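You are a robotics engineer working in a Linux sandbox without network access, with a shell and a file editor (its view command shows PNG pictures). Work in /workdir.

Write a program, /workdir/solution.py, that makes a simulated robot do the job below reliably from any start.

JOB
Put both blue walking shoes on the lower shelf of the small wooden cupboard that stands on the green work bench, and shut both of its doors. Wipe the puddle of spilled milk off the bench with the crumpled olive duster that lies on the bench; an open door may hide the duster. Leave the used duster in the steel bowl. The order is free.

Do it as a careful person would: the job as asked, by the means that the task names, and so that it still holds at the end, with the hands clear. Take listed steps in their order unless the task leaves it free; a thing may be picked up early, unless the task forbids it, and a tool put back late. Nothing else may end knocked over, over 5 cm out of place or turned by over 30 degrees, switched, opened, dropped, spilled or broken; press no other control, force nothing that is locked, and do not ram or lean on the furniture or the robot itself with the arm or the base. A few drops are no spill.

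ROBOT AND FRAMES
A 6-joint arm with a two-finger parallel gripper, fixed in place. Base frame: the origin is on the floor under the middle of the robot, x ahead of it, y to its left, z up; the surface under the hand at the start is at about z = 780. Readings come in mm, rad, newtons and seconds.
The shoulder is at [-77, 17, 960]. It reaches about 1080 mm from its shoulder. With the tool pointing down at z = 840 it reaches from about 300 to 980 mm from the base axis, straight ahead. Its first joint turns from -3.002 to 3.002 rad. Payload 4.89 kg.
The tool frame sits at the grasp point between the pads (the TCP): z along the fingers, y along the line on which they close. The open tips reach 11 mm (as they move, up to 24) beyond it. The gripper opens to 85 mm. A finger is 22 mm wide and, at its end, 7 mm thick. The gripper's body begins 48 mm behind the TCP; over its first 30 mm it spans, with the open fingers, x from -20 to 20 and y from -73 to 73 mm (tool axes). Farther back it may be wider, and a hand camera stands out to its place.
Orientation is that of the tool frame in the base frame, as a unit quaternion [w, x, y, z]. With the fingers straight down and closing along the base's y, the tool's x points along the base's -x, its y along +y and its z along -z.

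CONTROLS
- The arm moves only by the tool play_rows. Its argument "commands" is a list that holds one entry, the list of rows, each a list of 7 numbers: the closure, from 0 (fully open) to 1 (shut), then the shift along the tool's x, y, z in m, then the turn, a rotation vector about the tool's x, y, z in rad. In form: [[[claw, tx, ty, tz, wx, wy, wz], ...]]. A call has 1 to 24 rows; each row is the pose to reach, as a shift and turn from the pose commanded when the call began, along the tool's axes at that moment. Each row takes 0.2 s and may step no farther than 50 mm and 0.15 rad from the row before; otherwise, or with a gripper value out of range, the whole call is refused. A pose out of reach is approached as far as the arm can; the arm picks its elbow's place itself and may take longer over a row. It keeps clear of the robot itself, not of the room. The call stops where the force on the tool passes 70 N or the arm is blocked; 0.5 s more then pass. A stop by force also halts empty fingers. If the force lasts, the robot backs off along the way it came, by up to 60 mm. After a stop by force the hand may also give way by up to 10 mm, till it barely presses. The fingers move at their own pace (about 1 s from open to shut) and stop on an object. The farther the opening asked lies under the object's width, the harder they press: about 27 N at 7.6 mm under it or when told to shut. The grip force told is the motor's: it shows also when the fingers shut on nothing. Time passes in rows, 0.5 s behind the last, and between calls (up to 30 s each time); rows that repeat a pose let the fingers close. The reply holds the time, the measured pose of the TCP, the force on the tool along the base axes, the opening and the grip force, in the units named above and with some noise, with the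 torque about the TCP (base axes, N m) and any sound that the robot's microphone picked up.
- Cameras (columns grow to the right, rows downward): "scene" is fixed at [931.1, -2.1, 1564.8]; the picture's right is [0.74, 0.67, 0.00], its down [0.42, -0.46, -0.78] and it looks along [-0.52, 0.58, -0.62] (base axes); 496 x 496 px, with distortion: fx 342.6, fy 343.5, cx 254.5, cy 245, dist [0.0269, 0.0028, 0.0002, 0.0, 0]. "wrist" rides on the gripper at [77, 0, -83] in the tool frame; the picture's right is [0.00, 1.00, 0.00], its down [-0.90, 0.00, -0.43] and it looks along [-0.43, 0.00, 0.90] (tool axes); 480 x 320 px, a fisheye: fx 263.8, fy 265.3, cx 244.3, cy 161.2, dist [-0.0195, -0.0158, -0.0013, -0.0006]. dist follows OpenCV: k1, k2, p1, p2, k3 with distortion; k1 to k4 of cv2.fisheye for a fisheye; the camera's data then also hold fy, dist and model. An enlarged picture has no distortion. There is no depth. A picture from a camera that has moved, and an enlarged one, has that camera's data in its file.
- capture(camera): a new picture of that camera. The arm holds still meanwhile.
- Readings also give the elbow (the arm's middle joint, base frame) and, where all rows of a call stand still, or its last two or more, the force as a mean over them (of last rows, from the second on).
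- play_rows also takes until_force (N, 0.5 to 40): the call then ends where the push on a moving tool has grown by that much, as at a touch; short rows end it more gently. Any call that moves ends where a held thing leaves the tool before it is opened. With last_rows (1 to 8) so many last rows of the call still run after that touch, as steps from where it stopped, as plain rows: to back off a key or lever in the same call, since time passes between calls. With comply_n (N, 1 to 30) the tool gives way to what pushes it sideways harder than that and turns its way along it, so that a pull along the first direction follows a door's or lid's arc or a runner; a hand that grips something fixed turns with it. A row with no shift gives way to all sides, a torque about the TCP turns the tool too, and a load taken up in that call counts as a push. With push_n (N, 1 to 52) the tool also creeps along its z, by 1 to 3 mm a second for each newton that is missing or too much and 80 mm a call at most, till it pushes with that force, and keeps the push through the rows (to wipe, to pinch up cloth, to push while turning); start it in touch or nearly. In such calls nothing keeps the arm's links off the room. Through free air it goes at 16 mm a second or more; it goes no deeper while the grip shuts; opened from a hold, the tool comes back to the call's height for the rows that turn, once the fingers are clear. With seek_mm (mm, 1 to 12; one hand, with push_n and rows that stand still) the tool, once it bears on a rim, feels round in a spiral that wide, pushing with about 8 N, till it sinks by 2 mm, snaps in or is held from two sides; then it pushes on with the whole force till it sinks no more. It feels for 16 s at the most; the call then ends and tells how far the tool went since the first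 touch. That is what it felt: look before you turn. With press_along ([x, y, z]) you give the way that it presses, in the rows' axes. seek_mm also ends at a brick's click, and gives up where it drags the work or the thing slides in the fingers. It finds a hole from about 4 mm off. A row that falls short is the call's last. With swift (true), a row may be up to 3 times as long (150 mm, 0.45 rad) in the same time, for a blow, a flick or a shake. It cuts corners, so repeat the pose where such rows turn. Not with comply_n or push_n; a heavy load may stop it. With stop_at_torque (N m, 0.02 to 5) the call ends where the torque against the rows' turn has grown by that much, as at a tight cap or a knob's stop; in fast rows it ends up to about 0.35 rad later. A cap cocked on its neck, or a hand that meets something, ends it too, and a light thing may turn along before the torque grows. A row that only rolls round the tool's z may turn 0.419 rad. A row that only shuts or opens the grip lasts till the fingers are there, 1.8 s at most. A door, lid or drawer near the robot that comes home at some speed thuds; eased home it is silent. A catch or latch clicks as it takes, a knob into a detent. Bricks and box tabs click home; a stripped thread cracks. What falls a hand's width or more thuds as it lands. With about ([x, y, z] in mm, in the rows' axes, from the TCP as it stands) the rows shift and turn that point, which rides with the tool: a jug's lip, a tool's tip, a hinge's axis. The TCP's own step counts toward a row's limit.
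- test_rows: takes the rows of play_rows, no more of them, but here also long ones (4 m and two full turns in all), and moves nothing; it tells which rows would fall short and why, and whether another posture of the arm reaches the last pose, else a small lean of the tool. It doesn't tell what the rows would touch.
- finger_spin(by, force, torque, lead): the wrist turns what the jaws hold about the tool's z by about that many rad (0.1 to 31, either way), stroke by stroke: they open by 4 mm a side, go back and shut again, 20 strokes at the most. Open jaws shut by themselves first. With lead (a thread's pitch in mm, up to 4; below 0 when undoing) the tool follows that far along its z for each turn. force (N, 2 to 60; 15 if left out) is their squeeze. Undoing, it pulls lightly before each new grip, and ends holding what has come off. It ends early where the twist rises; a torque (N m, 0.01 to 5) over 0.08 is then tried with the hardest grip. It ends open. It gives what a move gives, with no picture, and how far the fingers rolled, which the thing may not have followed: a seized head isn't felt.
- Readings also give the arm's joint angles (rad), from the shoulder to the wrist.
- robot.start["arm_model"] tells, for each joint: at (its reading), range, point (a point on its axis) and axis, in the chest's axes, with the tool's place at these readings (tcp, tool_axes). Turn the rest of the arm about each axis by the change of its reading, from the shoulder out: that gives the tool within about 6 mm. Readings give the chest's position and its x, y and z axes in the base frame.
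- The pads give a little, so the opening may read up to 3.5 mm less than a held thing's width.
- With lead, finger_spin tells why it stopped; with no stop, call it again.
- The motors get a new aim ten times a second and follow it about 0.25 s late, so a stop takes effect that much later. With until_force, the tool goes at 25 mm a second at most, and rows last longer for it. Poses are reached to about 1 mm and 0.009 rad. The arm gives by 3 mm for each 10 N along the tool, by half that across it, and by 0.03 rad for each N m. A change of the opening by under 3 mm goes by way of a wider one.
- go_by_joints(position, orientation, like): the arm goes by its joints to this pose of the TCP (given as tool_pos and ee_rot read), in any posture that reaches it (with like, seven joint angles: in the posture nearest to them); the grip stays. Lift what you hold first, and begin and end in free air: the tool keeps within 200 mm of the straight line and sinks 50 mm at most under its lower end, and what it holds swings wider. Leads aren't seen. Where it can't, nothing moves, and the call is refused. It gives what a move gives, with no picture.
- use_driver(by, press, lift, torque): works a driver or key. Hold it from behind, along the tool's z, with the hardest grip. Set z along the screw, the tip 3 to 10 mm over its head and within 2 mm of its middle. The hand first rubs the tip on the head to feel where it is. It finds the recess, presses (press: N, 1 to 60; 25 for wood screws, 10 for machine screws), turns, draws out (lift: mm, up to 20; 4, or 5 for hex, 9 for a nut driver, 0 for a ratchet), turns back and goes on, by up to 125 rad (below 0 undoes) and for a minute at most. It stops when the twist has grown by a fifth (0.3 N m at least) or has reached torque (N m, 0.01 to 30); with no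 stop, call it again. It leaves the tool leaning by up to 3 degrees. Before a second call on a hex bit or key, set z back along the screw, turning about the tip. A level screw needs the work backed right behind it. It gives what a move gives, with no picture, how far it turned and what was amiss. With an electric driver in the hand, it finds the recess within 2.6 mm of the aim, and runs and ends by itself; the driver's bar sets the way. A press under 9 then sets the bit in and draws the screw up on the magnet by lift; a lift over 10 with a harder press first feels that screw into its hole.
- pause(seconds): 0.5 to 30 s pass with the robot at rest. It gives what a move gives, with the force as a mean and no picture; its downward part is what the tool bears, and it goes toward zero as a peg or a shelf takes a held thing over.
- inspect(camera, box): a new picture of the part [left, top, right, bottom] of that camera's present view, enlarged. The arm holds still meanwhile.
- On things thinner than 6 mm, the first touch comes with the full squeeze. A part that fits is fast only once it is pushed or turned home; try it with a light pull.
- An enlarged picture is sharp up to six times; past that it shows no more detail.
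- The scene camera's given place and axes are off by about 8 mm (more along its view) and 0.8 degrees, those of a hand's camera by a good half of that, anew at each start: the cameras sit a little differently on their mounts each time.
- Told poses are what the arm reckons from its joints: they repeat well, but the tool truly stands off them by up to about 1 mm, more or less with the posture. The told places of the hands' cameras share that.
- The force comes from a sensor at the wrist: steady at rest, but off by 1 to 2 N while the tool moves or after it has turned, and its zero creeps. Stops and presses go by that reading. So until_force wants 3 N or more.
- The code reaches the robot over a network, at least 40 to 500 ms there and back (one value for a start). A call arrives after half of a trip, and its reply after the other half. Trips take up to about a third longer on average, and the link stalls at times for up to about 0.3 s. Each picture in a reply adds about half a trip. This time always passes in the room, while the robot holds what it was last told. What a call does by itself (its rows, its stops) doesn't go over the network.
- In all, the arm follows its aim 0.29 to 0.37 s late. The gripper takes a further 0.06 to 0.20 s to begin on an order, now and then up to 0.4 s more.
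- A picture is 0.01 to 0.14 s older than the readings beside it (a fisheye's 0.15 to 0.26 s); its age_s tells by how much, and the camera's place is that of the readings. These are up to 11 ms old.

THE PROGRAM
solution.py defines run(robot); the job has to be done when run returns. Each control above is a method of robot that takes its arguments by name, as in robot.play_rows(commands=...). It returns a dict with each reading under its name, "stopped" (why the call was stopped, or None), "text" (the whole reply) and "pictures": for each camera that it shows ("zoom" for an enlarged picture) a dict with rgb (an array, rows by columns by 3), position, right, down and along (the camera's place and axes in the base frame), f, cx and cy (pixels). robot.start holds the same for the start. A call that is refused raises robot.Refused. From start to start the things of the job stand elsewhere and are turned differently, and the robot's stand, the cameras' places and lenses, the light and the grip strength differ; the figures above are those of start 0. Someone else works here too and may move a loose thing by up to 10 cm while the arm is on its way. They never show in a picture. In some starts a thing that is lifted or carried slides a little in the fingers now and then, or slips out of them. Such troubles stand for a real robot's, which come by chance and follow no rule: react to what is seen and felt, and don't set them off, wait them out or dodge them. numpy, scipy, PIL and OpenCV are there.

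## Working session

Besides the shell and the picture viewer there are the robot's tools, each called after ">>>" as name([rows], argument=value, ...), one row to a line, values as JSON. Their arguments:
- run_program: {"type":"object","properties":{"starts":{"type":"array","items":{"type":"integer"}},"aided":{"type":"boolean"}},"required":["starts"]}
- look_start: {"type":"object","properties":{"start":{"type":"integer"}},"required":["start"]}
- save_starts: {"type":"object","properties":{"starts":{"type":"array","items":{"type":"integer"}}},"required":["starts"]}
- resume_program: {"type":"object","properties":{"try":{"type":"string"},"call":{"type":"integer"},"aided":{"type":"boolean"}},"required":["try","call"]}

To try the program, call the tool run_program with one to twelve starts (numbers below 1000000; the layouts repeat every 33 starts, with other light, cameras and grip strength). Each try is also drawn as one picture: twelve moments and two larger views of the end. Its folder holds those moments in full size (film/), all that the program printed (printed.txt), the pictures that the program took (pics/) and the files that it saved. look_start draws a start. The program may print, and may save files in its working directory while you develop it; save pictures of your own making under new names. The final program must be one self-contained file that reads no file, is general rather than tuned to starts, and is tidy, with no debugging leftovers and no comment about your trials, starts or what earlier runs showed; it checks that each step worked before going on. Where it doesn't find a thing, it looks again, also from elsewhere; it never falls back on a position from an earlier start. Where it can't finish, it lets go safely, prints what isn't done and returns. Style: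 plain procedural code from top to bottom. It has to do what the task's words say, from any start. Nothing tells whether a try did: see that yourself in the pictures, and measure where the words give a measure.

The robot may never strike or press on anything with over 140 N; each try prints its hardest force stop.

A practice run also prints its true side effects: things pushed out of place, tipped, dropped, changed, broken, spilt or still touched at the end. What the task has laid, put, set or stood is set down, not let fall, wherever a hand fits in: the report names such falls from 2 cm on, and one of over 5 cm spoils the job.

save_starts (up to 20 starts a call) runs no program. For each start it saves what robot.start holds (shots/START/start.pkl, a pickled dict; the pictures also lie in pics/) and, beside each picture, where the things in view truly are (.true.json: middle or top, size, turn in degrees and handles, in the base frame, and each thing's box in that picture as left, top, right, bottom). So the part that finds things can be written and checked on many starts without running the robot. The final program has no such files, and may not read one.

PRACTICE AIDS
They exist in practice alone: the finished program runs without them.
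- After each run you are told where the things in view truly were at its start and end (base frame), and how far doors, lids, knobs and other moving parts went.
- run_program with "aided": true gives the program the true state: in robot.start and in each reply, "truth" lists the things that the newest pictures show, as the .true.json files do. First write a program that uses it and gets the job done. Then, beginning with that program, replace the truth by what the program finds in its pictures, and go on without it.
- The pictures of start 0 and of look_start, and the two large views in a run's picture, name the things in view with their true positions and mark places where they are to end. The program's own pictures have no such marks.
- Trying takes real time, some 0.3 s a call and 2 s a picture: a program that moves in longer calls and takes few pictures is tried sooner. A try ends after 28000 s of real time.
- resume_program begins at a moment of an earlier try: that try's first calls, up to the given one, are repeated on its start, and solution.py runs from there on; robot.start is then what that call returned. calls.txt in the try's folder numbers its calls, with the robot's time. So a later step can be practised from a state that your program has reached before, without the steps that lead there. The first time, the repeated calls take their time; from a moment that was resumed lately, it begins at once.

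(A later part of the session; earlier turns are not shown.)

```bash
cd /workdir && cat parts/p2a.py parts/p2b.py
```

```text
# ---------------------------------------------------------------- pictures

def pixel_rays(picture):
    """The unit ray of each pixel, in the camera's axes."""
    rows, columns = np.indices(picture["rgb"].shape[:2])
    x, y = (columns - picture["cx"]) / picture["f"], (rows - picture["cy"]) / picture["fy"]
    angles, fisheye = np.linspace(0, 1.3, 300), picture["model"] == "fisheye"
    plain = angles if fisheye else np.tan(angles)
    terms = [1, *picture["dist"][:4 if fisheye else 2]]
    radii = np.maximum.accumulate(plain * np.polyval(terms[::-1], plain ** 2))
    radius = np.hypot(x, y) + 1e-9
    angle = np.interp(radius, radii, angles)
    return np.dstack([x / radius * np.sin(angle), y / radius * np.sin(angle), np.cos(angle)])


def view_of(reading, camera):
    """A picture with its rays, and with masks that sort its pixels by colour.

    Colours are told from the bench's green, which takes out the camera's cast."""
    picture = reading["pictures"][camera]
    logs = np.log(cv2.GaussianBlur(picture["rgb"].astype(np.float32), (0, 0), 0.9) + 8)
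    light = logs[..., 1]
    red, blue = logs[..., 0] - light, logs[..., 2] - light
    if camera not in state["green"]:
        greenish = (red < 0.02) & (red + blue < -0.17) & (light < 5)
        state["green"][camera] = [np.median(part[greenish]) for part in (red, blue, light)] \
            if greenish.mean() > 0.03 else [-0.09, -0.19, 4.4]
    red, blue = red - state["green"][camera][0], blue - state["green"][camera][1]
    green = (red < 0.075) & (red + blue < 0.13) & (blue - red < 0.2) & (blue > -0.25)
    light = light - (np.median(light[green]) if green.mean() > 0.05 else state["green"][camera][2])
    free = np.ones(light.shape, bool)
    if camera == "wrist":
        gap = 0.85 * width_now() - 10 if width_now() > 60 else 0
        free[178:, abs(np.arange(light.shape[1]) - picture["cx"]) > gap] = False
    return {"picture": picture, "camera": camera, "rays": pixel_rays(picture), "free": free,
            "green": green, "blue": blue - red > 0.32, "dark": light < -0.55,
            "wood": (red > 0.19) & (blue < 0.14) & (light < 0.6),
            "pale": (light > 0.45) & (blue > 0.03) & (blue - red < 0.2) & (red < 0.2),
            "olive": (red > 0.07) & (red < 0.26) & (blue < 0.06) & (blue > -0.2) & (light < 0.8),
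            "tan": (red > 0.3) & (light > 0.2)}


def camera_of(view, mount=None):
    """A view's camera: its place and its axes, corrected for how the hand camera truly sits."""
    picture = view["picture"]
    axes = turned(state["yaw"]).T @ np.column_stack([picture[k] for k in ("right", "down", "along")])
    place = from_base(picture["position"])
    if view["camera"] == "wrist":
        mount = state["mount"] if mount is None else mount
        place, axes = place + axes @ mount[:3], axes @ Rotation.from_rotvec(mount[3:]).as_matrix()
    return place, axes


def rays_of(view, chosen):
    """The camera's place and the rays of the chosen pixels."""
    place, axes = camera_of(view)
    return place, view["rays"][chosen] @ axes.T


def thinned(mask, step):
    """A mask cut down to every so many rows and columns."""
    kept = np.zeros_like(mask)
    kept[::step, ::step] = mask[::step, ::step]
    return kept


def calibrate(views):
    """Find how the hand camera sits on its mount, from features that several views share."""
    sift, features, pairs = cv2.SIFT_create(contrastThreshold=0.01), [], []
    for view in views:
        grey = cv2.cvtColor(view["picture"]["rgb"], cv2.COLOR_RGB2GRAY)
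        points, marks = sift.detectAndCompute(grey, view["free"].astype(np.uint8))
        if len(points) > 10:
            at = np.array([point.pt[::-1] for point in points]).T
            rays = [ndimage.map_coordinates(view["rays"][..., k], at, order=1) for k in range(3)]
            features.append((view, np.column_stack(rays), marks))
    for (one, rays1, marks1), (two, rays2, marks2) in combinations(features, 2):
        matches = [(a.queryIdx, a.trainIdx) for a, b in cv2.BFMatcher().knnMatch(marks1, marks2, k=2)
                   if a.distance < 0.8 * b.distance]
        if matches and np.linalg.norm(camera_of(one)[0] - camera_of(two)[0]) > 30:
            first, second = np.array(matches).T
            pairs.append((one, rays1[first], two, rays2[second]))
    if not pairs:
        return
    likely = np.array([3, 3, 3, 0.005, 0.005, 0.005])

    def misses(mount):
        """By how many pixels the two rays of each feature miss each other."""
        parts = []
        for one, rays1, two, rays2 in pairs:
            (place1, axes1), (place2, axes2) = camera_of(one, mount), camera_of(two, mount)
            a, b, line = rays1 @ axes1.T, rays2 @ axes2.T, place2 - place1
            spread = np.linalg.norm(np.hstack([np.cross(a, line), np.cross(b, line)]), axis=1)
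            parts.append(one["picture"]["f"] * (np.cross(a, b) @ line) / spread)
        return np.concatenate(parts)

    for limit in (6, 2.5, 1.2):
        good = abs(misses(state["mount"])) < limit
        state["mount"] = likely * least_squares(lambda x: np.r_[2 * misses(x * likely)[good], x],
                                                state["mount"] / likely, loss="soft_l1").x


def outside(place, rays, corners):
    """By what angle rays pass outside the outline of a convex body; negative inside."""
    planes = ConvexHull(np.vstack([corners - place, np.zeros(3)])).equations
    return (rays @ planes[abs(planes[:, 3]) < 1e-6, :3].T).max(1, initial=-1)


def fit_outline(samples, outline, guess, scale, blurs):
    """Move a model till its outline parts the rays that show the thing from those that don't.

    A sample is (camera's place, rays, whether each shows the thing). Gives the model's
    figures, and the share of its own and the thing's rays on which the two agree."""
    guess, scale = np.array(guess, float), np.array(scale, float)
    shown = np.concatenate([sample[2] for sample in samples])

    def beyond(change):
        return np.concatenate([outline(guess + change * scale, *sample[:2]) for sample in samples])

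    change = np.zeros(len(guess))
    for blur in blurs:
        change = least_squares(lambda x: np.r_[expit(-beyond(x) / blur) - shown, 0.3 * x], change,
                               ftol=1e-3, max_nfev=20).x
    inside = beyond(change) < 0
    return guess + change * scale, (inside & shown).sum() / max((inside | shown).sum(), 1)


# ---------------------------------------------------------------- finding the cupboard

def corners_of(solid):
    x, y, heading, length, width, _, bottom, top = solid
    return grid((-length, length), (-width, width), (bottom, top)) @ turned(heading).T + [x, y, 0]


def cupboard_outline(figures, place, rays):
    """The outline of the cupboard's wood, for its shift, its turn and its doors' angles."""
    x, y, turn, left, right = figures
    place, rays = (place - [x, y, 0]) @ turned(turn), rays @ turned(turn)
    parts = [block(-280, 280, SHELF_FRONT, 390, BENCH, CUPBOARD_TOP), carcass_solids()[-1],
             door_solids(LEFT, left)[0], door_solids(RIGHT, right)[0]]
    wood = np.min([outside(place, rays, corners_of(part)) for part in parts], 0)
    if place[2] < CUPBOARD_TOP + 5:
        return wood
    return np.maximum(wood, -outside(place, rays, corners_of(parts[1])[1::2]))


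def wood_sample(view, step):
    """The camera's place, rays to wood or to what is plainly not wood, and which they are."""
    chosen = thinned(view["free"] & (view["wood"] | view["green"] | view["pale"]), step)
    return (*rays_of(view, chosen), view["wood"][chosen])


def fit_cupboard(views, blurs, loose=1.0):
    """Refine the frame and the doors' angles. Tells how well the cupboard fits the views."""
    guess, samples = [0, 0, 0, state["doors"][LEFT], state["doors"][RIGHT]], []
    for view in views:
        place, rays, wood = wood_sample(view, 3 if min(blurs) < 0.005 else 5)
        beyond = cupboard_outline(guess, place, rays)
        near = (abs(beyond) < 5 * max(blurs)) | ((beyond < 0) & (np.arange(len(rays)) % 8 == 0))
        samples.append((place, rays[near], wood[near]))
    (x, y, turn, left, right), fit = fit_outline(samples, cupboard_outline, guess,
                                                 [20 * loose, 20 * loose, 2 * loose, 10, 10], blurs)
    state.update(origin=state["origin"] + turned(state["yaw"]) @ [x, y, 0], yaw=state["yaw"] + turn,
                 doors={LEFT: left, RIGHT: right})
    return fit


def measure_doors(views):
    """Note for each door the angle at which the cupboard's outline fits the views best."""
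    samples, angles = [wood_sample(view, 4) for view in views], np.arange(0.0, 116.0)
    for side, before in state["doors"].items():
        misses = 0.5 * abs(angles - before)
        for place, rays, wood in samples:
            rest = cupboard_outline([0, 0, 0, *({**state["doors"], side: 0}[k] for k in (LEFT, RIGHT))],
                                    place, rays)
            rays, wood = rays[rest > 0], wood[rest > 0]
            misses += [((outside(place, rays, corners_of(door_solids(side, angle)[0])) < 0) != wood).sum()
                       for angle in angles]
        state["doors"][side] = angles[misses.argmin()]


def search_cupboard(views):
    """Try every stand in front of an open cupboard, and take the frame that explains the views."""
    state.update(origin=np.zeros(3), yaw=0.0, doors={LEFT: 90.0, RIGHT: 90.0})
    stands = grid(np.arange(-900, 901, 60), np.arange(-1200, -599, 60), [0]).astype(np.float32)
    yaws = np.arange(-180, 180, 7.5)
    body = [block(-280, 280, 0, 390, BENCH, CUPBOARD_TOP), door_solids(LEFT, 90)[0],
            door_solids(RIGHT, 90)[0]]
    score = np.zeros((len(yaws), len(stands)))
    for view in views:
        chosen = thinned(view["free"], 16)
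        wood, green, pale = (view[name][chosen] * 1.0 for name in ("wood", "green", "pale"))
        place, rays = rays_of(view, chosen)
        for k, yaw in enumerate(yaws):
            places = (stands + place @ turned(yaw))[:, None].astype(np.float32)
            ways = (rays @ turned(yaw)).astype(np.float32)
            length = ray_lengths(places, ways, body)
            hit = np.isfinite(length)
            on_top = hit & (place[2] + np.where(hit, length, 0) * ways[:, 2] > CUPBOARD_TOP - 1)
            y = places[..., 1] + ways[:, 1] * (BENCH - place[2]) / np.minimum(ways[:, 2], -1e-3)
            on_bench = ~hit & (y > -400) & (y < 300)
            score[k] += ((hit & ~on_top) @ (wood - green - 0.4 * pale)
                         + (on_top | on_bench) @ (0.5 * green - 0.5 * wood - 0.3 * pale))
    k, n = np.unravel_index(score.argmax(), score.shape)
    state.update(yaw=yaws[k], origin=-turned(yaws[k]) @ stands[n])
    fit_cupboard(views, (0.04, 0.02), 3)
    return fit_cupboard(views, (0.015, 0.006))


# ---------------------------------------------------------------- finding things on the bench

CELL = 5.0
CELLS = np.dstack(np.meshgrid(np.arange(-900, 700, CELL), np.arange(-750, 400, CELL))) + CELL / 2

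# The corners, on one side of its middle line, of a shoe's rear, its front and its opening.
SHOE_PARTS = [np.vstack([side, np.multiply(side, [1, -1, 1])]) for side in (
    [(-128, 0, 2), (-122, 21, 4), (-99, 35, 10), (-55, 30, 6), (12, 30, 7), (-125, 11, 39),
     (-109, 28, 40), (-42, 35, 45), (-120, 9, 81), (-98, 26, 72), (-45, 30, 66), (13, 22, 73)],
    [(-12, 37, 13), (41, 45, 6), (78, 46, 8), (111, 36, 9), (128, 17, 15), (36, 44, 34),
     (98, 31, 32), (119, 8, 34), (35, 31, 55), (10, 9, 74), (60, 10, 58), (97, 13, 49)],
    [(-113, 5, 78), (-98, 15, 74), (-72, 21, 66), (-35, 19, 68), (-13, 10, 72), (-7, 3, 75)])]


def disc(across):
    return cv2.getStructuringElement(cv2.MORPH_ELLIPSE, (int(across) | 1,) * 2)


def top_view(views, masks, height):
    """Masks laid on a level plane: the share of each cell that they cover, and the cells seen."""
    sums = np.zeros((2, *CELLS.shape[:2]))
    for view, mask in zip(views, masks):
        place, rays = rays_of(view, view["free"])
        length = (height - place[2]) / np.minimum(rays[:, 2], -1e-3)
        good = (rays[:, 2] < -0.4) & (length > 0) & (ray_lengths(place, rays, cupboard_solids()) > length)
        column, row = ((place[:2] + length[:, None] * rays[:, :2] - CELLS[0, 0]) / CELL).round().T
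        good &= (row >= 0) & (row < CELLS.shape[0]) & (column >= 0) & (column < CELLS.shape[1])
        cells = row[good].astype(int), column[good].astype(int)
        np.add.at(sums[0], cells, mask[view["free"]][good])
        np.add.at(sums[1], cells, 1)
    covered, seen = ndimage.gaussian_filter(sums, (0, 0.7, 0.7))
    return covered / np.maximum(seen, 0.03), seen > 0.03


def cells_near(solids, reach):
    """The cells that lie within reach of solids that stand on the bench."""
    if not solids:
        return np.zeros(CELLS.shape[:2], bool)
    return distance_to(np.dstack([CELLS, np.full(CELLS.shape[:2], SHELF + 10)]), solids) < reach


def bare_bench():
    """The cells of the bench in front of the cupboard that no shoe or door stands on."""
    taken = cupboard_solids() + [solid for shoe in state["shoes"] for solid in shoe_solids(shoe)]
    return (CELLS[..., 1] > state["bench_front"] + 8) & (CELLS[..., 1] < 0) & ~cells_near(taken, 18)


def patches(mask, narrowest):
    """The connected patches of a top view that are at least so wide, the largest first."""
    opened = cv2.morphologyEx(mask.astype(np.uint8), cv2.MORPH_OPEN, disc(narrowest / CELL))
    labels, count = ndimage.label(opened)
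    return sorted((labels == k + 1 for k in range(count)), key=np.sum, reverse=True)


def area_of(patch):
    return patch.sum() * CELL ** 2


def find_bench_front(views):
    green, seen = top_view(views, [view["green"] for view in views], BENCH)
    middle = abs(CELLS[0, :, 0]) < 450
    rows = green[:, middle].sum(1) > 0.25 * np.maximum(seen[:, middle].sum(1), 20)
    ys = CELLS[:, 0, 1]
    return ys[~rows & (ys < -DOOR_WIDTH)].max(initial=ys[0]) + CELL / 2


def find_litter(views):
    """Solids round the other things on the bench: low ones for the bright, tall for the dark."""
    solids, bare = [], bare_bench()
    for top, masks in ((45, [view["pale"] | view["tan"] for view in views]),
                       (80, [~(view["pale"] | view["wood"] | view["green"] | view["blue"])
                             for view in views])):
        for patch in patches((top_view(views, masks, BENCH + top / 3)[0] > 0.5) & bare, 20):
            (x, y), (length, width), heading = cv2.minAreaRect(CELLS[patch].astype(np.float32))
            rounding = min(length, width) / 3
            solids.append([x, y, heading, length / 2 - rounding, width / 2 - rounding, rounding + CELL,
                           BENCH, BENCH + top])
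    return solids


def find_bowl(views):
    """The middle of the round, bright thing of the bowl's size, or None."""
    other, seen = top_view(views, [~view["green"] for view in views], BOWL_RIM)
    pale = top_view(views, [view["pale"] for view in views], BOWL_RIM)[0]
    radius = np.hypot(*np.mgrid[-24:25, -24:25]) * CELL
    inner, rim, ring = (zone / zone.sum() for zone in (
        radius < 60, abs(radius - BOWL_RADIUS + 12) < 10, abs(radius - BOWL_RADIUS - 16) < 12))
    score = (cv2.filter2D(other, -1, rim) + cv2.filter2D(seen - other, -1, ring)
             + np.minimum(cv2.filter2D(pale, -1, inner), 0.5))
    score[~bare_bench()] = 0
    return CELLS.reshape(-1, 2)[score.argmax()] if score.max() > 1.75 else None


def loose_cells():
    """The bare bench without the bowl."""
    if state["bowl"] is None:
        return bare_bench()
    return bare_bench() & (np.linalg.norm(CELLS - state["bowl"], axis=2) > BOWL_RADIUS + 8)


def find_puddle(views):
    """The cells of the white patch that has the green bench all round it, or None."""
    pale = top_view(views, [view["pale"] & ~view["green"] for view in views], BENCH)[0]
    green = top_view(views, [view["green"] for view in views], BENCH)[0]
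    for patch in patches((pale > 0.6) & loose_cells(), 30):
        around = ndimage.binary_dilation(patch, disc(9)) & ~ndimage.binary_dilation(patch, disc(5))
        if 1500 < area_of(patch) < 20000 and green[around].mean() > 0.65:
            return CELLS[patch]
    return None


def find_duster(views):
    """The middle of the largest olive patch, or None."""
    olive = top_view(views, [view["olive"] for view in views], BENCH + 20)[0]
    for patch in patches((olive > 0.5) & loose_cells(), 35):
        if area_of(patch) > 4500:
            return CELLS[patch].mean(0)
    return None


def shoe_outline(shoe, place, rays):
    axes = turned(shoe[2])
    place, rays = (place - [*shoe[:2], shoe_floor(shoe)]) @ axes, rays @ axes
    rear, front, opening = (outside(place, rays, part) for part in SHOE_PARTS)
    return np.maximum(np.minimum(rear, front), -opening)


def fit_shoe(views, guess, others, blurs):
    """Fit a shoe to the views. Gives its place and how well it fits."""
    samples = []
    for view in views:
        ground = view["green"] | view["wood"] | view["olive"] | view["dark"]
        shown = view["blue"] | (cv2.dilate(view["blue"].astype(np.uint8), disc(21)) > 0) & ~ground
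        far = np.linalg.norm(camera_of(view)[0] - [*guess[:2], BENCH + 40])
        chosen = thinned(view["free"] & (shown | ground), 2 if far > 300 else 3)
        place, rays = rays_of(view, chosen)
        length = ray_lengths(place, rays, cupboard_solids()).clip(0, 5000)
        hidden = (length < far - 60) | (length < far + 200) & (place[2] + length * rays[:, 2] > 885)
        near = (shoe_outline(guess, place, rays) < 0.02 + 3 * max(blurs)) & ~hidden
        for other in others:
            near &= shoe_outline(other, place, rays) > 0.008
        samples.append((place, rays[near], shown[chosen][near]))
    if sum(sample[2].sum() for sample in samples) < 80:
        return np.array(guess, float), 0.0
    return fit_outline(samples, shoe_outline, guess, [15, 15, 8], blurs)


def find_shoes(views):
    """The blue shoes that the views show whole, but for what lies deep in the cupboard."""
    blue, seen = top_view(views, [view["blue"] for view in views], BENCH + 55)
    blue[(CELLS[..., 1] < state["bench_front"] - 60) | (abs(CELLS[..., 0]) > 600)] = 0
    around = np.dstack([*np.mgrid[-28:29, -28:29][::-1] * CELL, np.full((57, 57), BENCH + 35)])
    headings, shoes = np.arange(0, 180, 15.0), []
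    gaps = [distance_to(around, shoe_solids(np.array([0, 0, heading]))) for heading in headings]
    for _ in range(4):
        score = np.array([cv2.filter2D(blue, -1, ((gap < 0) - 0.3 * (gap < 20)) / (gap < 0).sum())
                          for gap in gaps])
        k, row, column = np.unravel_index(score.argmax(), score.shape)
        if score.max() < 0.1 or len(shoes) == 2:
            break
        guesses = [np.array([*CELLS[row, column], headings[k] + flip]) for flip in (0, 180)]
        rough = [fit_shoe(views, guess, shoes, (0.03, 0.012))[0] for guess in guesses]
        shoe, fit = max((fit_shoe(views, one, shoes, (0.012, 0.004)) for one in rough),
                        key=lambda fitted: fitted[1])
        covered = cells_near(shoe_solids(shoe), 0)
        if fit > 0.75 and (seen | (CELLS[..., 1] > 150))[covered].sum() > 0.85 * covered.sum():
            shoes.append(shoe)
        blue[cells_near(shoe_solids(shoe if fit > 0.75 else guesses[0]), 12)] = 0
    return shoes
```

```bash
cd /workdir && cat parts/p3.py
```

```text
# ---------------------------------------------------------------- planning for the shoes

# A grip: its place along the shoe, to its left and over its sole, the fingers' lean toward the
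# toe, whether the camera is on the toe's side, and the opening that the hand comes with.
Grip = namedtuple("Grip", "along aside height lean flipped opening")
SHELVING_GRIPS = [Grip(-38, 0, 36 + lean / 3.5, lean, 0, OPEN) for lean in (28, 20, 12)]
BODY_GRIPS = [Grip(along, 0, 36 + abs(lean) / 3.5, lean, flipped, OPEN)
              for along, lean in ((-35, 0), (-35, -20), (-38, 20), (-60, 0), (-60, -20), (-85, 0))
              for flipped in (0, 1)]
WALL_GRIPS = [Grip(-52, aside, 58, lean, flipped, 30.0)
              for lean in (0, -15, 15) for aside in (-26, 26) for flipped in (0, 1)]
PUSHING, PUSH_LEANS = 30.0, (45, 58, 33)      # the opening and the leans for pushing a heel


def grip_offset(heading, grip):
    return (grip.along * toward(heading) + grip.aside * toward(heading + 90))[..., :2]


def grip_poses(shoes, grip, floor=BENCH):
    """The hand poses that hold shoes by a grip, their soles at the height of the floor."""
    shoes = np.asarray(shoes, float)
    poses = np.zeros(shoes.shape[:-1] + (5,))
    poses[..., :2] = shoes[..., :2] + grip_offset(shoes[..., 2], grip)
    poses[..., 2:] = [floor + grip.height, 180 * grip.flipped, -grip.lean if grip.flipped else grip.lean]
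    poses[..., 3] += shoes[..., 2]
    return poses


def held_shoe(poses, grip):
    """Where the shoe is that a hand holds by this grip."""
    heading = poses[..., 3] - 180 * grip.flipped
    return np.concatenate([poses[..., :2] - grip_offset(heading, grip), heading[..., None]], -1)


def shoe_balls(grip):
    """Balls in the tool frame that fill a shoe held by this grip."""
    along, radius = [-90, -55, -20, 15, 45, 70, 92], [35, 35, 35, 39, 44, 43, 35]
    pose = grip_poses([0, 0, 0], grip, 0)
    centres = np.column_stack([along, np.zeros(7), np.full(7, 39)])
    return np.column_stack([(centres - pose[:3]) @ hand_axes(pose), radius])


def shoe_front(shoes):
    """The least y of any part of each shoe."""
    rise = np.sin(np.radians(shoes[..., 2]))
    return shoes[..., 1] + np.minimum(-91 * rise - 34, 82 * rise - 43)


def shoe_back(shoes):
    """The greatest y of any part of each shoe."""
    rise = np.sin(np.radians(shoes[..., 2]))
    return shoes[..., 1] + np.maximum(-91 * rise + 34, 82 * rise + 43)


def way_in(poses, solids, opening=OPEN):
    """For each grip pose: the best place to come to it from, and the least room on that way."""
    poses = np.atleast_2d(poses)
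    back = -hand_axes(poses)[..., 2]
    places = np.array([shifted(poses, way) for way in (
        back * 110, back * 55 + UP * 55, UP * 100, back * [130, 130, 0] + UP * 60)])
    rooms = np.array([np.min([clearance(poses + part * (place - poses), solids, opening)
                              for part in (0, 0.35, 0.7, 1)], 0) for place in places])
    best, each = rooms.clip(max=15).argmax(0), np.arange(len(poses))
    return places[best, each], rooms[best, each].clip(max=15)


def push_poses(shoes, lean):
    """The hand poses at which the fingertips just touch the heels of shoes on the shelf."""
    tip = 22 * np.sin(np.radians(lean))
    return grip_poses(shoes, Grip(-SHOE_HALF - tip, 0, 52, lean, 0, PUSHING), SHELF)


def pushed_home(shoes):
    """Where shoes stand once they are pushed along their length far enough into the cupboard."""
    rise = np.maximum(np.sin(np.radians(shoes[..., 2:3])), 0.3)
    way = np.maximum(STOWED + 18 - shoe_front(shoes)[..., None], 0) / rise
    return shoes + way * toward(shoes[..., 2])


def room_beside(shoes, solids):
    """The least room round each of the shoes, standing on the shelf."""
    raised = [solid for solid in solids if solid[7] > SHELF]
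    spine = np.array([-90, 0, 45, 85])[:, None] * toward(shoes[:, 2])[:, None] + [0, 0, SHELF + 39]
    return (distance_to(shoes[:, None] * [1, 1, 0] + spine, raised) - [35, 36, 44, 40]).min(1)


def shelf_places(grip, others):
    """The places on the shelf where this grip can set a shoe down, the best first, with costs."""
    heels = grid(np.arange(-190, 191, 15), np.arange(-24, -145, -12), (90, 83, 76, 97, 104))
    shoes = heels + SHOE_HALF * toward(heels[:, 2])
    solids, home = room_solids(others), pushed_home(shoes)
    raised = [solid for solid in solids if solid[7] > SHELF]
    poses, load = grip_poses(shoes, grip, SHELF), shoe_balls(grip)
    room = np.min([clearance(poses, solids), clearance(poses, raised, load=load),
                   clearance(shifted(poses, UP * (BENCH + CARRY - SHELF)), raised, load=load),
                   clearance(shifted(poses, -60 * toward(shoes[:, 2]) + 45 * UP), solids)], 0)
    pushing = np.max([clearance(push_poses(home, lean), solids, PUSHING) for lean in PUSH_LEANS], 0)
    beside, push = room_beside(home, solids), np.linalg.norm(home - shoes, axis=1)
    usable = (room >= 10) & (beside >= 12) & (pushing >= 8)
    wanted = np.clip(from_base(state["arm"]["foot"])[0] / 2 - 60, -200, 80)
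    first = all(other[1] < SHELF_FRONT for other in others)
    cost = (abs(heels[:, 0] - wanted) * (1.0 if first else 0.15) + 0.6 * push
            + 2 * abs(heels[:, 2] - 90) - 2 * np.minimum(room, 22) - np.minimum(beside, 35))
    order = np.argsort(np.where(usable, cost, np.inf))[:usable.sum()]
    return shoes[order], cost[order]


def carry_route(shoe, place, grip, solids, height):
    """A level route for a held shoe, or None."""
    random, load, level = state["random"], shoe_balls(grip), BENCH + height
    ends = unwound(grip_poses([shoe, place], grip, level))
    headings = held_shoe(ends, grip)[:, 2]
    low, high = [-300, state["bench_front"], headings.min() - 25], [330, 0, headings.max() + 25]
    near = [end + random.normal(0, [45, 45, 14], (45, 3)) for end in (shoe, place)]
    backed = [place - far * toward(place[2]) for far in (60, 120, 180, 240, 300)]
    stops = grip_poses(np.vstack([backed, *near, random.uniform(low, high, (600, 3))]), grip, level)
    return find_route(*ends, lambda poses: clearance(poses, solids, grip.opening - 19, load), stops, 14)


def route_length(route):
    return apart(route[1:], route[:-1]).sum()


def plan_shelving(shoe, others, places, litter, height):
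    """The best way to take a shoe straight to the shelf: (cost, grip, route), or None."""
    solids, plans = room_solids(others) + litter, []
    for rank, grip in enumerate(SHELVING_GRIPS):
        spots, costs = places[grip]
        room = way_in(grip_poses(shoe, grip, shoe_floor(shoe)), solids)[1][0]
        if len(spots) and room >= 8:
            plans.append((costs[0] - 2 * room + 5 * rank, grip, spots[0]))
    for cost, grip, place in sorted(plans, key=lambda plan: plan[0]):
        route = carry_route(shoe, place, grip, solids, height)
        if route is not None:
            return cost + 0.1 * route_length(route), grip, route
    return None


def staging_spots(places, solids):
    """Places on the bench from which a shoe can be shelved, and the cost of shelving it."""
    raised = [solid for solid in solids if solid[7] > BENCH]
    spots = grid(np.arange(-180, 221, 40), np.arange(state["bench_front"] + 110, -150, 40),
                 (90, 60, 120, 30, 150, 0))
    cost = np.full(len(spots), np.inf)
    for grip, (on_shelf, costs) in places.items():
        if len(on_shelf):
            poses = grip_poses(spots, grip)
            room = np.minimum(way_in(poses, solids)[1],
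                              clearance(poses, raised, load=shoe_balls(grip)) - 8)
            far = np.linalg.norm((spots - on_shelf[0]) * [1, 0.5, 2], axis=1)
            cost = np.minimum(cost, np.where(room >= 13, costs[0] + 0.3 * far, np.inf))
    return spots[np.isfinite(cost)], cost[np.isfinite(cost)]


def plan_setting(shoe, spots, costs, solids, height, suits=lambda spot: True):
    """The best way to move a shoe to one of the spots on the bench: (cost, grip, route), or None."""
    plans = []
    for rank, grip in enumerate(BODY_GRIPS + WALL_GRIPS):
        pick = unwound(grip_poses(shoe, grip, shoe_floor(shoe)))
        room = way_in(pick, solids, grip.opening)[1][0]
        if room >= 3 and len(spots):
            poses = unwound(grip_poses(spots, grip))
            total = costs + 0.15 * apart(poses, pick) - 6 * room + 3 * rank
            total[way_in(poses, solids, grip.opening)[1] < 12] = np.inf
            plans += [(total[k] + 15 * n, grip, spots[k])
                      for n, k in enumerate(np.argsort(total)[:12:3]) if np.isfinite(total[k])]
    for cost, grip, spot in sorted(plans, key=lambda plan: plan[0])[:8]:
        route = carry_route(shoe, spot, grip, solids, height)
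        if route is not None and suits(spot):
            return cost + 0.1 * route_length(route), grip, route
    return None


def plan_turning(shoe, others, places, litter, height):
    """A way to set a shoe down on the bench so that it can be shelved from there, or None."""
    solids = room_solids(others) + litter
    return plan_setting(shoe, *staging_spots(places, solids), solids, height,
                        lambda spot: plan_shelving(spot, others, places, litter, CARRY))


def plan_freeing(shoe, others, places, litter, height):
    """A way to set a cramped shoe down in the open, for another grip from there, or None."""
    solids = room_solids(others) + litter
    spots = grid(np.arange(-120, 121, 40), np.arange(state["bench_front"] + 130, -190, 40),
                 shoe[2] + np.arange(-90, 91, 30))
    room = room_beside(spots, solids)
    good = (room > 30) & (np.linalg.norm((spots - shoe) * [1, 1, 2], axis=1) > 80)
    good &= any(len(costs) for _, costs in places.values())
    cost = abs(wrapped(spots[:, 2] - 90)) - np.minimum(room, 120)
    return plan_setting(shoe, spots[good], cost[good], solids, height)


def others_of(shoe):
    return [other for other in state["shoes"] if other is not shoe]


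def plan_move(shoes):
    """Which of the shoes to move next and how: (shoe, grip, route), or None."""
    places = [{grip: shelf_places(grip, others_of(shoe)) for grip in SHELVING_GRIPS} for shoe in shoes]
    for litter, height in ((state["litter"], CARRY), ([], 55), ([], 100)):
        for planner in (plan_shelving, plan_turning, plan_freeing):
            plans = [(planner(shoe, others_of(shoe), on_shelf, litter, height), shoe)
                     for shoe, on_shelf in zip(shoes, places)]
            plans = [(plan[0], shoe, *plan[1:]) for plan, shoe in plans if plan]
            if plans:
                return min(plans, key=lambda plan: plan[0])[1:]
    return None
```

```bash
cd /workdir && cat parts/p4.py parts/p9.py tmp/debug.py tmp/load.py tmp/build.sh
```

```text
# ---------------------------------------------------------------- looking

BENCH_PLACES = [(0, -300), (-380, -330), (300, -330), (-620, -280), (-150, -480), (150, -130)]


def snap():
    """A picture from the hand camera, once the arm has come to rest."""
    keep(state["robot"].pause(seconds=0.5))
    return view_of(state["robot"].capture(camera="wrist"), "wrist")


def look_at(points, distance, heading=None, lowest=BENCH + 150, load=None):
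    """Take a picture from where the hand camera has a clear sight of the points.

    With a load in the fingers, the camera looks past it on one side."""
    points = np.atleast_2d(points)
    ways = grid(np.arange(0, 360, 15), (-25, -10, 0, 10, 25, 40, 55),
                distance * np.array([0.8, 1, 1.25]), (0,) if load is None else (-0.6, 0.6))
    poses = np.column_stack([np.zeros((len(ways), 3)), ways[:, :2]])
    sight = hand_axes(poses + [0, 0, 0, 0, 10])[..., 2] + ways[:, 3:] * toward(ways[:, 0] + 90)
    cameras = points.mean(0) - ways[:, 2:3] * sight / np.linalg.norm(sight, axis=1, keepdims=True)
    poses[:, :3] = cameras - hand_axes(poses) @ HAND_CAMERA
    hidden = ray_lengths(cameras[:, None], points - cameras[:, None], cupboard_solids()) < 1
    cost = (0.25 * apart(unwound(poses), hand_now()) + 5 * abs(ways[:, 1] + 10)
            + abs(ways[:, 2] - distance) + 3000 * hidden.mean(1))
    if heading is not None:
        cost += 3 * abs(wrapped(ways[:, 0] - heading))
    usable = (clearance(poses, room_solids(), width_now(), load) > 25) & (poses[:, 2] >= lowest)
    for pose in poses[usable][np.argsort(cost[usable])[:4]]:
        if travel(pose, load):
            break
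    return snap()


def find_cupboard(start):
    """Find the cupboard roughly, with the hand raised over it. Tells whether it is found."""
    views = [view_of(start, camera) for camera in ("scene", "wrist")]
    raised = hand_now()
    raised[2] = CUPBOARD_TOP + 90
    follow(raised)
    for turn in (0, 90, -90, 180):
        if search_cupboard(views) > 0.75:
            return True
        state.update(origin=np.zeros(3), yaw=0.0)
        follow(raised + [0, 0, 0, turn, 15])
        views.append(snap())
    return search_cupboard(views) > 0.65


def survey(start):
    """Measure the hand camera's mount, the cupboard and the bench. Tells whether that worked."""
    views = [view_of(start, "wrist")]
    sights = [(0, -60, 90), (-330, -300, 150), (-20, -380, 90), (250, -300, 30),
              (-200, -100, 120), (200, -100, 60)]
    for count, (x, y, heading) in enumerate(sights, 1):
        views.append(look_at([x, y, BENCH], 650, heading, CUPBOARD_TOP + 60))
        if count >= 4:
            calibrate(views)
            fit_cupboard(views, (0.04, 0.015))
            state["surveyed"] = fit_cupboard(views, (0.008, 0.003)) > 0.8
        if state["surveyed"]:
            state["bench_front"] = find_bench_front(views)
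            state["shoes"] = find_shoes(views)
            state["bowl"] = find_bowl(views)
            state["litter"] = find_litter(views)
            state["likely"] = {find_bowl: state["bowl"], find_duster: find_duster(views),
                               find_puddle: find_puddle(views)}
            return True
    return False


def locate(finder, load=None):
    """Look for a thing where it was last seen, then all over the bench. Gives what the finder gives."""
    def look(place):
        middle = np.reshape(place, (-1, 2)).mean(0)
        found = finder([look_at([*middle, BENCH + 20], 430, lowest=BENCH + 230, load=load)])
        close = found is not None and np.linalg.norm(np.reshape(found, (-1, 2)).mean(0) - middle) < 50
        return found, close

    for place in [state["likely"][finder], *BENCH_PLACES]:
        found, close = look(place) if place is not None else (None, False)
        if found is not None and not close:
            found = look(found)[0]
        if found is not None:
            state["likely"][finder] = found
            return found
    return None


# ---------------------------------------------------------------- the shoes

def locate_shoes():
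    """Look where each shoe was last seen, then everywhere. Tells whether both are found."""
    def points_of(shoe):
        spine = [[*shoe[:2], shoe_floor(shoe) + 60] + along * toward(shoe[2]) for along in (-125, 0, 125)]
        return np.minimum(spine, [np.inf, 180, np.inf])

    def is_new(shoe):
        return all(np.linalg.norm((shoe - other)[:2]) > 50 for other in found)

    found = []
    shelf = [np.array([x, 150, 90]) for x in (-120, 120)]
    bench = [np.array([x, y, 90]) for x, y in BENCH_PLACES]
    for place in sorted(state["shoes"], key=lambda shoe: -shoe[1]) + bench[:3] + shelf + bench[3:]:
        if len(found) < 2 and is_new(place):
            found += filter(is_new, find_shoes([look_at(points_of(place), 500)]))
    state["shoes"] = found[:2]
    return len(found) >= 2


def draw_back(solids, opening):
    """Open the fingers, and take them off the shoe between them."""
    set_opening(opening)
    follow(way_in(hand_now(), solids, opening)[0], 25)


def take_shoe(shoe, grip):
    """Grip a shoe, unless it has been moved. Tells whether the fingers hold it."""
    others = others_of(shoe)
    solids, pose = room_solids(others), grip_poses(shoe, grip, shoe_floor(shoe))
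    before = way_in(pose, solids, grip.opening)[0][0]
    if not travel(before):
        return False
    seen, fit = fit_shoe([snap()], shoe, others, (0.03, 0.012, 0.005))
    note("hover", shoe, seen, fit)
    if fit < 0.75 or np.linalg.norm((seen - shoe) * [1, 1, 2]) > 25:
        return False
    aim = grip_poses(seen, grip, shoe_floor(seen))
    set_opening(grip.opening)
    if follow(before + aim - pose) and follow(aim, 10, until_force=7):
        set_opening(0)
        if grip.opening - 32 < width_now() < grip.opening - 8 and width_now() > 1.5:
            return True
    draw_back(solids, grip.opening)
    return False


def carry_shoe(shoe, grip, route):
    """Carry the held shoe along the route, and set it down where the hand gets to."""
    held, lifted = width_now(), hand_now()
    lifted[2] = route[0, 2]
    going = follow(lifted, 15)
    for pose in route[1:]:
        at_shelf = shoe_back(held_shoe(pose, grip)) > SHELF_FRONT - 30
        going = going and width_now() > held - 12 and \
            follow(pose, 24, **({"until_force": 8} if at_shelf else {}))
    pose = hand_now()
    place = held_shoe(pose, grip)
    note("carried", going, place, width_now())
    if width_now() > 1.5:
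        pose[2] = shoe_floor(place) + grip.height - 14
        follow(pose, 3.5, until_force=4)
    draw_back(room_solids(others_of(shoe)), grip.opening)
    state["shoes"] = others_of(shoe) + [place]


def push_shoe(shoe):
    """Push a shoe that stands on the shelf in by its heel. Tells whether there is room for that."""
    solids, home = room_solids(others_of(shoe)), pushed_home(shoe)
    if shoe[1] < SHELF_FRONT - 60 or abs(wrapped(shoe[2] - 90)) > 40 or room_beside(home[None], solids) < -5:
        return False
    stages = np.array([shoe - 35 * toward(shoe[2]), shoe, home])
    ways = [push_poses(stages, lean) for lean in PUSH_LEANS]
    rooms = [min(clearance(way, solids, PUSHING).min(), 15) for way in ways]
    before, _, end = ways[np.argmax(rooms)]
    if max(rooms) < 3:
        return False
    set_opening(PUSHING)
    if travel(before):
        follow(end, 10, until_force=10)
        follow(before)
        state["shoes"] = others_of(shoe) + [home]
    set_opening(OPEN)
    return True


def shelve_shoes():
    """Look, make one move, and look again, till both shoes are seen to stand well inside."""
    for _ in range(16):
        if not locate_shoes():
            return False
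        note("shoes", *state["shoes"])
        left = [shoe for shoe in state["shoes"] if shoe_front(shoe) < STOWED]
        if not left:
            return True
        if not any(push_shoe(shoe) for shoe in left):
            move = plan_move(left)
            note("move", *(move and (move[0], tuple(round(x) for x in move[1]), held_shoe(move[2][-1], move[1]), len(move[2])) or ()))
            if move is None:
                return False
            if take_shoe(*move[:2]):
                carry_shoe(*move)
            set_opening(OPEN)
    return False


# ---------------------------------------------------------------- the doors

def door_poses(side, angles, ways, out=5.0, along=0.0):
    """Hand poses with the shut fingertips just off a door's outer face, near its free edge.

    A way is (heading at the open door, heading at the shut one, tilt, height, radius)."""
    first, last, tilt, height, radius = ways.T
    share = np.clip(angles / max(state["doors"][side], 1), 0, 1)
    tips = door_point(side, angles, radius + along, DOOR_HALF + out)
    poses = np.column_stack(np.broadcast_arrays(*tips.T, height, last + share * (first - last), tilt))
    return shifted(poses, -22 * hand_axes(poses)[..., 2])


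def shut_door(side):
    """Push a door round with the fingertips, and ease it into its catch."""
    angle = state["doors"][side]
    ways = grid(np.arange(40, 141, 10), np.arange(50, 131, 10), (55, 40, 68), (1100, 1160), (248, 235))
    rest = room_solids(doors=False) + door_solids(-side, state["doors"][-side])
    room = np.min([clearance(door_poses(side, angle, ways, 35, along), room_solids(), 0)
                   for along in (0, 70)], 0)
    for part in np.linspace(angle, 0, 8):
        poses = door_poses(side, part, ways)
        room = np.min([room, clearance(poses, rest, 0),
                       clearance(poses, door_solids(side, part), 0, tips=False) + 8], 0)
    cost = abs(ways - [90, 90, 55, 1100, 248]) @ [0.3, 0.3, 0.5, 0.1, 0.5] - 5 * np.minimum(room, 16)
    way = ways[[cost.argmin()]]
    note("door", side, angle, way, room[cost.argmin()])
    if room[cost.argmin()] < 3 or not travel(door_poses(side, angle, way, 35, 70)[0]):
        return
    follow(door_poses(side, angle, way, 35))
    swing = door_poses(side, np.linspace(angle, -4, int(angle / 2) + 4), way)
    play(fine_turns([*between(hand_now(), swing[0], 10)[1:], *swing[1:]]), until_force=10)
    note("tip", tool_now()[0] + 22 * tool_now()[1][:, 2])
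    follow(shifted(hand_now(), -70 * tool_now()[1][:, 2]))


def shut_doors():
    """Shut each door that is seen to stand open. Tells whether both are seen shut."""
    set_opening(0)
    for _ in range(5):
        measure_doors([look_at([[x, -60, BENCH] for x in (-200, 0, 200)] + [[0, -260, BENCH]], 600, 90)])
        note("doors", state["doors"])
        open_doors = [side for side, angle in state["doors"].items() if angle > 3]
        if not open_doors:
            return True
        shut_door(open_doors[0])
    return False


# ---------------------------------------------------------------- the job

def run(robot):
    start = robot.start
    state.update(robot=robot, reading=start, opening=OPEN, arm=measure_arm(start), mount=np.zeros(6),
                 origin=np.zeros(3), yaw=0.0, surveyed=False, doors={}, bench_front=-500.0, bowl=None,
                 shoes=[], litter=[], green={}, random=np.random.default_rng(0))
    if not (find_cupboard(start) and survey(start)):
        print("Not done: the cupboard isn't found.")
        return
    note("survey", state["origin"], state["yaw"], state["doors"], state["mount"][:3], np.degrees(state["mount"][3:]), state["bench_front"], state["shoes"], state["bowl"], state["likely"][find_duster], len(state["litter"]))
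    print("shoes", shelve_shoes())
    print("doors", shut_doors())


# DEBUG
import time as _time
np.set_printoptions(precision=1, suppress=True, linewidth=220)
_log = open('log.txt', 'w')
_t0 = _time.time()
def note(*a):
    print("[%.0f|%.0f]" % (state["reading"]["time_s"], _time.time() - _t0), *[round(float(x), 2) if isinstance(x, (float, np.floating)) else x for x in a], flush=True, file=_log)
def keep(reading):
    state["reading"] = reading
    if reading["stopped"] or reading.get("heard"):
        note("   !", hand_now(), "w", reading["width"], reading["contact_force"], (reading["stopped"] or "").replace("the force on the tool changed by as much as was asked", "TOUCH").split(";")[0][:130], reading.get("heard") or "")
    return reading
_travel = travel
def travel(goal, load=None):
    ok = _travel(goal, load)
    if not ok: note("   travel failed", goal, hand_now())
    return ok
import sys,time,glob,json; sys.path.insert(0,'/workdir/tmp')
import truth,cam
for f in sorted(glob.glob('/workdir/parts/p*.py')): exec(compile(open(f).read(),f,'exec'))
np.set_printoptions(precision=1,suppress=True,linewidth=200)
def fresh(d):
    state.clear(); state.update(origin=np.zeros(3),yaw=0.,arm=measure_arm(d),doors={},bench_front=-550.,random=np.random.default_rng(0),reading=d,opening=85,green={},surveyed=True,mount=np.zeros(6),bowl=None,shoes=[],litter=[])
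def true_frame(s):
    d,T=truth.load(s); o,A=truth.frame(T); return d,T,o,np.degrees(np.arctan2(A[0,1],A[0,0]))
def file_view(f,width=85):
    c='wrist' if 'wrist' in f else 'scene'
    return view_of({'pictures':{c:cam.loadpic(f)},'width':width},c)
def paint(v):
    im=np.zeros(v['free'].shape+(3,),np.uint8)+60
    for k,c in (('dark',(0,0,0)),('green',(0,130,0)),('olive',(200,200,0)),('wood',(140,60,0)),('pale',(255,255,255)),('blue',(0,0,255)),('tan',(255,120,160))): im[v[k]]=c
    im[~v['free']]//=2
    return im
#!/bin/bash
# build.sh [extra files]: debug build
cd /workdir; cat parts/p*.py tmp/debug.py "$@" > solution.py; python3 -c "import ast;ast.parse(open('solution.py').read())" && wc -l solution.py
```

```bash
cd /workdir && cat runs/011_start0/log.txt | cut -c1-260; ls runs/011_start0/pics | grep png | tr '\n' ' '; cat tmp/cam.py tmp/truth.py tmp/plantest.py tmp/tile.py
```

```text
[20|26] survey [529.4 973.5   0. ] 0.06 {-1: np.float64(95.36715328464659), 1: np.float64(80.28184007118557)} [ 0.5 -1.5 -2.4] [ 0.5 -0.4  0.1] -550.0 [array([ -78.2, -384.5,   82.6])] [-502.5 -447.5] [-414.7 -170. ] 11
[71|75] shoes [ -77.7 -385.    83.1] [ 164.2 -516.8    0.5]
[71|76] move [ -77.7 -385.    83.1] (-38, 0, 44, 28, 0, 85) [-160.   29.   90.] 2
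[77|82] hover [ -77.7 -385.    83.1] [ -79.  -380.6   83.2] 0.92
[84|88]    ! [ -85.7 -431.7  852.2   83.5   28. ] w 85.8 [-1.1, -0.2, 1.8] stopped in row 9: TOUCH 
[136|136] shoes [   3.4 -406.    70.7] [ 164.9 -516.6    0.7]
[136|137] move [   3.4 -406.    70.7] (-38, 0, 42, 20, 0, 85) [-160.    5.   90.] 2
[141|141] hover [   3.4 -406.    70.7] [   4.  -401.    71.2] 0.91
[171|178] carried True [-159.6    4.7   90. ] 67.5
[173|182]    ! [-159.2  -33.5  839.5   90.    20.7] w 67.5 [0.1, -0.1, 0.5] stopped in row 10: TOUCH 
[225|258] shoes [-157.9   -1.8   90.5] [ 164.5 -516.7    0.5]
[290|356] shoes [-146.6  173.    81.1] [ 164.6 -516.9    0.7]
[290|357] move [ 164.6 -516.9    0.7] (-38, 0, 44, 28, 0, 85) [-84.8   1.3  76. ] 2
[296|366] hover [ 164.6 -516.9    0.7] [ 168.  -513.3    2.2] 0.89
[331|416] carried True [-84.9   1.6  76.4] 68.2
[334|421]    ! [-93.9 -35.3 842.1  76.3  28.5] w 68.2 [-0.3, 1.5, -0.9] stopped in row 14: TOUCH 
[346|437] shoes [-86.8  -7.3  74.8] [-146.6  172.4   81.6]
[356|450]    ! [-109.5  -93.1  852.8   74.5   58.3] w 31.8 [1.0, -0.5, -0.4] stopped in row 11: TOUCH 
[358|452]    ! [-121.7 -137.5  851.4   74.8   58.5] w 30.1 [0.6, -0.6, 0.5] stopped in row 4: the held thing left the tool 
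[438|547] doors {-1: np.float64(95.0), 1: np.float64(80.0)}
[438|548] door -1 95.0 [[  40.   80.   55. 1100.  248.]] 18.04
[464|585]    ! [ -25.4  -34.5 1113.3   80.1   54.9] w 0.0 [-1.1, -1.6, 0.2] stopped in row 5: TOUCH click
[464|585] tip [ -22.3  -16.8 1100.7]
[468|593] doors {-1: np.float64(2.0), 1: np.float64(80.0)}
[468|593] door 1 80.0 [[  80.   80.   68. 1100.  248.]] 9.12
[490|623]    ! [  18.2  -34.8 1107.5   80.3   67.7] w 0.0 [-2.4, -5.1, -1.3] stopped in row 22: TOUCH click
[490|623] tip [  21.6  -14.7 1099.2]
[495|631] doors {-1: np.float64(0.0), 1: np.float64(0.0)}
000_scene.png 000_wrist.png 005_wrist.png 009_wrist.png 012_wrist.png 016_wrist.png 020_wrist.png 024_wrist.png 027_wrist.png 031_wrist.png 037_wrist.png 040_wrist.png 044_wrist.png 048_wrist.png 052_wrist.png 063_wrist.png 067_wrist.png 070_wrist.png 074_wrist.png 078_wrist.png 083_wrist.png 087_wrist.png 090_wrist.png 094_wrist.png 097_wrist.png 114_wrist.png 117_wrist.png 121_wrist.png 124_wrist.png 128_wrist.png 131_wrist.png 135_wrist.png 138_wrist.png 142_wrist.png 151_wrist.png 156_wrist.png 159_wrist.png 162_wrist.png 166_wrist.png 170_wrist.png 174_wrist.png 177_wrist.png 180_wrist.png 196_wrist.png 199_wrist.png 208_wrist.png 211_wrist.png 216_wrist.png 219_wrist.png 222_wrist.png 227_wrist.png 230_wrist.png 234_wrist.png 237_wrist.png 242_wrist.png 247_wrist.png 258_wrist.png 267_wrist.png import numpy as np, cv2, json, glob
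from scipy.spatial.transform import Rotation as Rot
from scipy.optimize import least_squares
def loadpic(f):
    p=json.load(open(f[:-4]+'.json'))
    for k in ('position','right','down','along','dist'):
        if k in p:p[k]=np.array(p[k],float)
    p['rgb']=cv2.imread(f)[...,::-1].copy(); return p
def pose(p,fix=None):
    R=np.column_stack([p['right'],p['down'],p['along']]);c=np.array(p['position'],float)
    if fix is not None: c=c+R@fix[:3]; R=R@Rot.from_rotvec(fix[3:]).as_matrix()
    return c,R
def project(p,X,fix=None):
    c,R=pose(p,fix); Y=(np.asarray(X,float)-c)@R
    r=np.hypot(Y[...,0],Y[...,1])+1e-9; d=p.get('dist',np.zeros(5))
    if p.get('model')=='fisheye':
        t=np.arctan2(r,Y[...,2]); t=np.minimum(t,1.5); s=t*(1+d[0]*t**2+d[1]*t**4+d[2]*t**6+d[3]*t**8)/r
    else:
        z=np.maximum(Y[...,2],1); a=(r/z)**2; s=(1+d[0]*a+d[1]*a*a)/z
    return np.stack([p['cx']+p['f']*s*Y[...,0],p['cy']+p.get('fy',p['f'])*s*Y[...,1]],-1)
def rays(p,uv,fix=None):
    c,R=pose(p,fix); uv=np.asarray(uv,float)
    x=(uv[...,0]-p['cx'])/p['f'];y=(uv[...,1]-p['cy'])/p.get('fy',p['f']); r=np.hypot(x,y)+1e-9; d=p.get('dist',np.zeros(5)); t=r.copy()
    if p.get('model')=='fisheye':
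        for _ in range(8): t=r/(1+d[0]*t**2+d[1]*t**4+d[2]*t**6+d[3]*t**8)
        D=np.stack([x/r*np.sin(t),y/r*np.sin(t),np.cos(t)],-1)
    else:
        for _ in range(8): t=r/(1+d[0]*t**2+d[1]*t**4)
        D=np.stack([x/r*t,y/r*t,np.ones_like(t)],-1); D/=np.linalg.norm(D,axis=-1,keepdims=True)
    return c,D@R.T
def onplane(p,uv,z,fix=None):
    c,D=rays(p,uv,fix); return c+D*((z-c[2])/D[...,2])[...,None]
def calib(P,verbose=True):
    sift=cv2.SIFT_create(contrastThreshold=0.01); F=[]
    for p in P:
        g=cv2.cvtColor(p['rgb'],cv2.COLOR_RGB2GRAY); m=np.full(g.shape,255,np.uint8); m[200:,:170]=0;m[200:,310:]=0
        k,d=sift.detectAndCompute(g,m); F.append((np.array([a.pt for a in k]),d))
    M=[]
    for i in range(len(P)):
        for j in range(i):
            if np.linalg.norm(P[i]['position']-P[j]['position'])<30: continue
            mm=[a for a,b in cv2.BFMatcher().knnMatch(F[i][1],F[j][1],k=2) if a.distance<0.8*b.distance]
            if mm: M.append((i,j,F[i][0][[a.queryIdx for a in mm]],F[j][0][[a.trainIdx for a in mm]]))
    def res(x):
        out=[]
        for i,j,a,b in M:
            c1,d1=rays(P[i],a,x);c2,d2=rays(P[j],b,x); t=(c2-c1)/np.linalg.norm(c2-c1)
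            e=np.cross(d1,d2)@t; out.append(264*e/np.sqrt((np.cross(d1,t)**2).sum(1)+(np.cross(d2,t)**2).sum(1)))
        return np.concatenate(out)
    sc=np.array([3,3,3,.005,.005,.005]); x=np.zeros(6)
    for thr in (6,2.5,1.2):
        ok=abs(res(x))<thr
        s=least_squares(lambda y:np.r_[res(y*sc)[ok]/0.5,y],x/sc,loss='soft_l1'); x=s.x*sc
        if verbose: print(ok.sum(),len(ok),x[:3].round(2),np.degrees(x[3:]).round(3),np.median(abs(res(x)[ok])).round(3),(np.sqrt(np.diag(np.linalg.inv(s.jac.T@s.jac)))*sc).round(4))
    return x
if __name__=='__main__':
    P=[loadpic(f) for f in sorted(glob.glob('runs/004_start3/pics/*wrist.png'))]
    x=calib(P); np.save('tmp/fix3.npy',x)
    calib(P[:5]); calib(P[8:])
import pickle, numpy as np, json
def load(s):
    d=pickle.load(open(f'/workdir/shots/{s}/start.pkl','rb'))
    T={}
    for c in ('scene','wrist'):
        for t in json.load(open(f'/workdir/shots/{s}/pics/000_{c}.true.json'))['things']:
            T[(t['name'],tuple(t.get('centre',t.get('top'))))]=t
    return d,list(T.values())
def frame(T):
    L=[t for t in T if t['name'].startswith('left small')][0]['pivot']
    R=[t for t in T if t['name'].startswith('right small')][0]['pivot']
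    L=np.array(L);R=np.array(R)
    o=(L+R)/2; u=(R-L)/np.linalg.norm(R-L); v=np.array([-u[1],u[0],0])
    return o,np.array([u,v,[0,0,1]])
if __name__=='__main__':
  for s in range(40):
    d,T=load(s)
    o,A=frame(T); yaw=np.degrees(np.arctan2(A[0,1],A[0,0]))
    f=lambda p: np.round(A@(np.array(p)-o))[:2].astype(int).tolist()
    out=f'{s} yaw {yaw:.0f} base {f([0,0,0])} j1 {f([60,0,0])} cam {f(d["pictures"]["scene"]["position"])} tool {f(d["tool_pos"])}'
    for t in T:
        if 'shoe' in t['name']: out+=f' | sh {f(t["centre"])} {(t["yaw"]-yaw+180)%360-180:.0f}'
    for t in T:
        if 'bowl' in t['name']: out+=f' | bowl {f(t["centre"])}'
        if 'duster' in t['name']: out+=f' | d {f(t["centre"])}'
        if 'door' in t['name']: out+=f' | {t["now"]:.0f}'
    print(out)
exec(open('/workdir/tmp/load.py').read())
np.set_printoptions(precision=0)
def setup(s):
    d,T,o,yaw=true_frame(s); fresh(d)
    state.update(origin=o,yaw=yaw,doors={-1:95.,1:80.})
    state['bowl']=[from_base(t['centre'])[:2] for t in T if 'bowl' in t['name']][0]
    state['shoes']=[np.r_[from_base(t['centre'])[:2],wrapped(t['yaw']-yaw)] for t in T if t['name']=='walking shoe']
    state['litter']=[post(-240,-385,50,780,825),[400,-224,20,35,5,16,780,825]]
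    return d
if __name__=='__main__':
  for s in map(int,sys.argv[1:]):
    d=setup(s); out=f'{s} foot {from_base(state["arm"]["foot"])[:2]}'
    for k in range(7):
        todo=[x for x in state['shoes'] if x[1]<100]
        if not todo: break
        t=time.time(); p=plan_move(todo)
        if p is None: out+=f'\n   FAIL {time.time()-t:.1f}s'; break
        shoe,grip,route=p; place=held_shoe(route[-1],grip); place[2]=wrapped(place[2])
        out+=f'\n   {shoe} -> {place} heel {shoe_front(place):.0f} grip {np.array(grip)} n{len(route)} len {route_length(route):.0f} z{route[0,2]-grip.height-780:.0f} {time.time()-t:.1f}s'
        state['shoes']=others_of(shoe)+[pushed_home(place) if place[1]>-50 else place]
    print(out,flush=True)
import sys,cv2,numpy as np,os
out=sys.argv[1]; nc=int(sys.argv[2]); fs=sys.argv[3:]
ims=[cv2.imread(f) for f in fs]
H=max(i.shape[0] for i in ims);W=max(i.shape[1] for i in ims)
nr=-(-len(ims)//nc); M=np.zeros((H*nr,W*nc,3),np.uint8)
for k,(i,f) in enumerate(zip(ims,fs)):
    i=i.copy();cv2.putText(i,os.path.basename(f)[:-4],(4,16),0,0.5,(0,0,255),1)
    M[k//nc*H:k//nc*H+i.shape[0],k%nc*W:k%nc*W+i.shape[1]]=i
cv2.imwrite(out,M)
```

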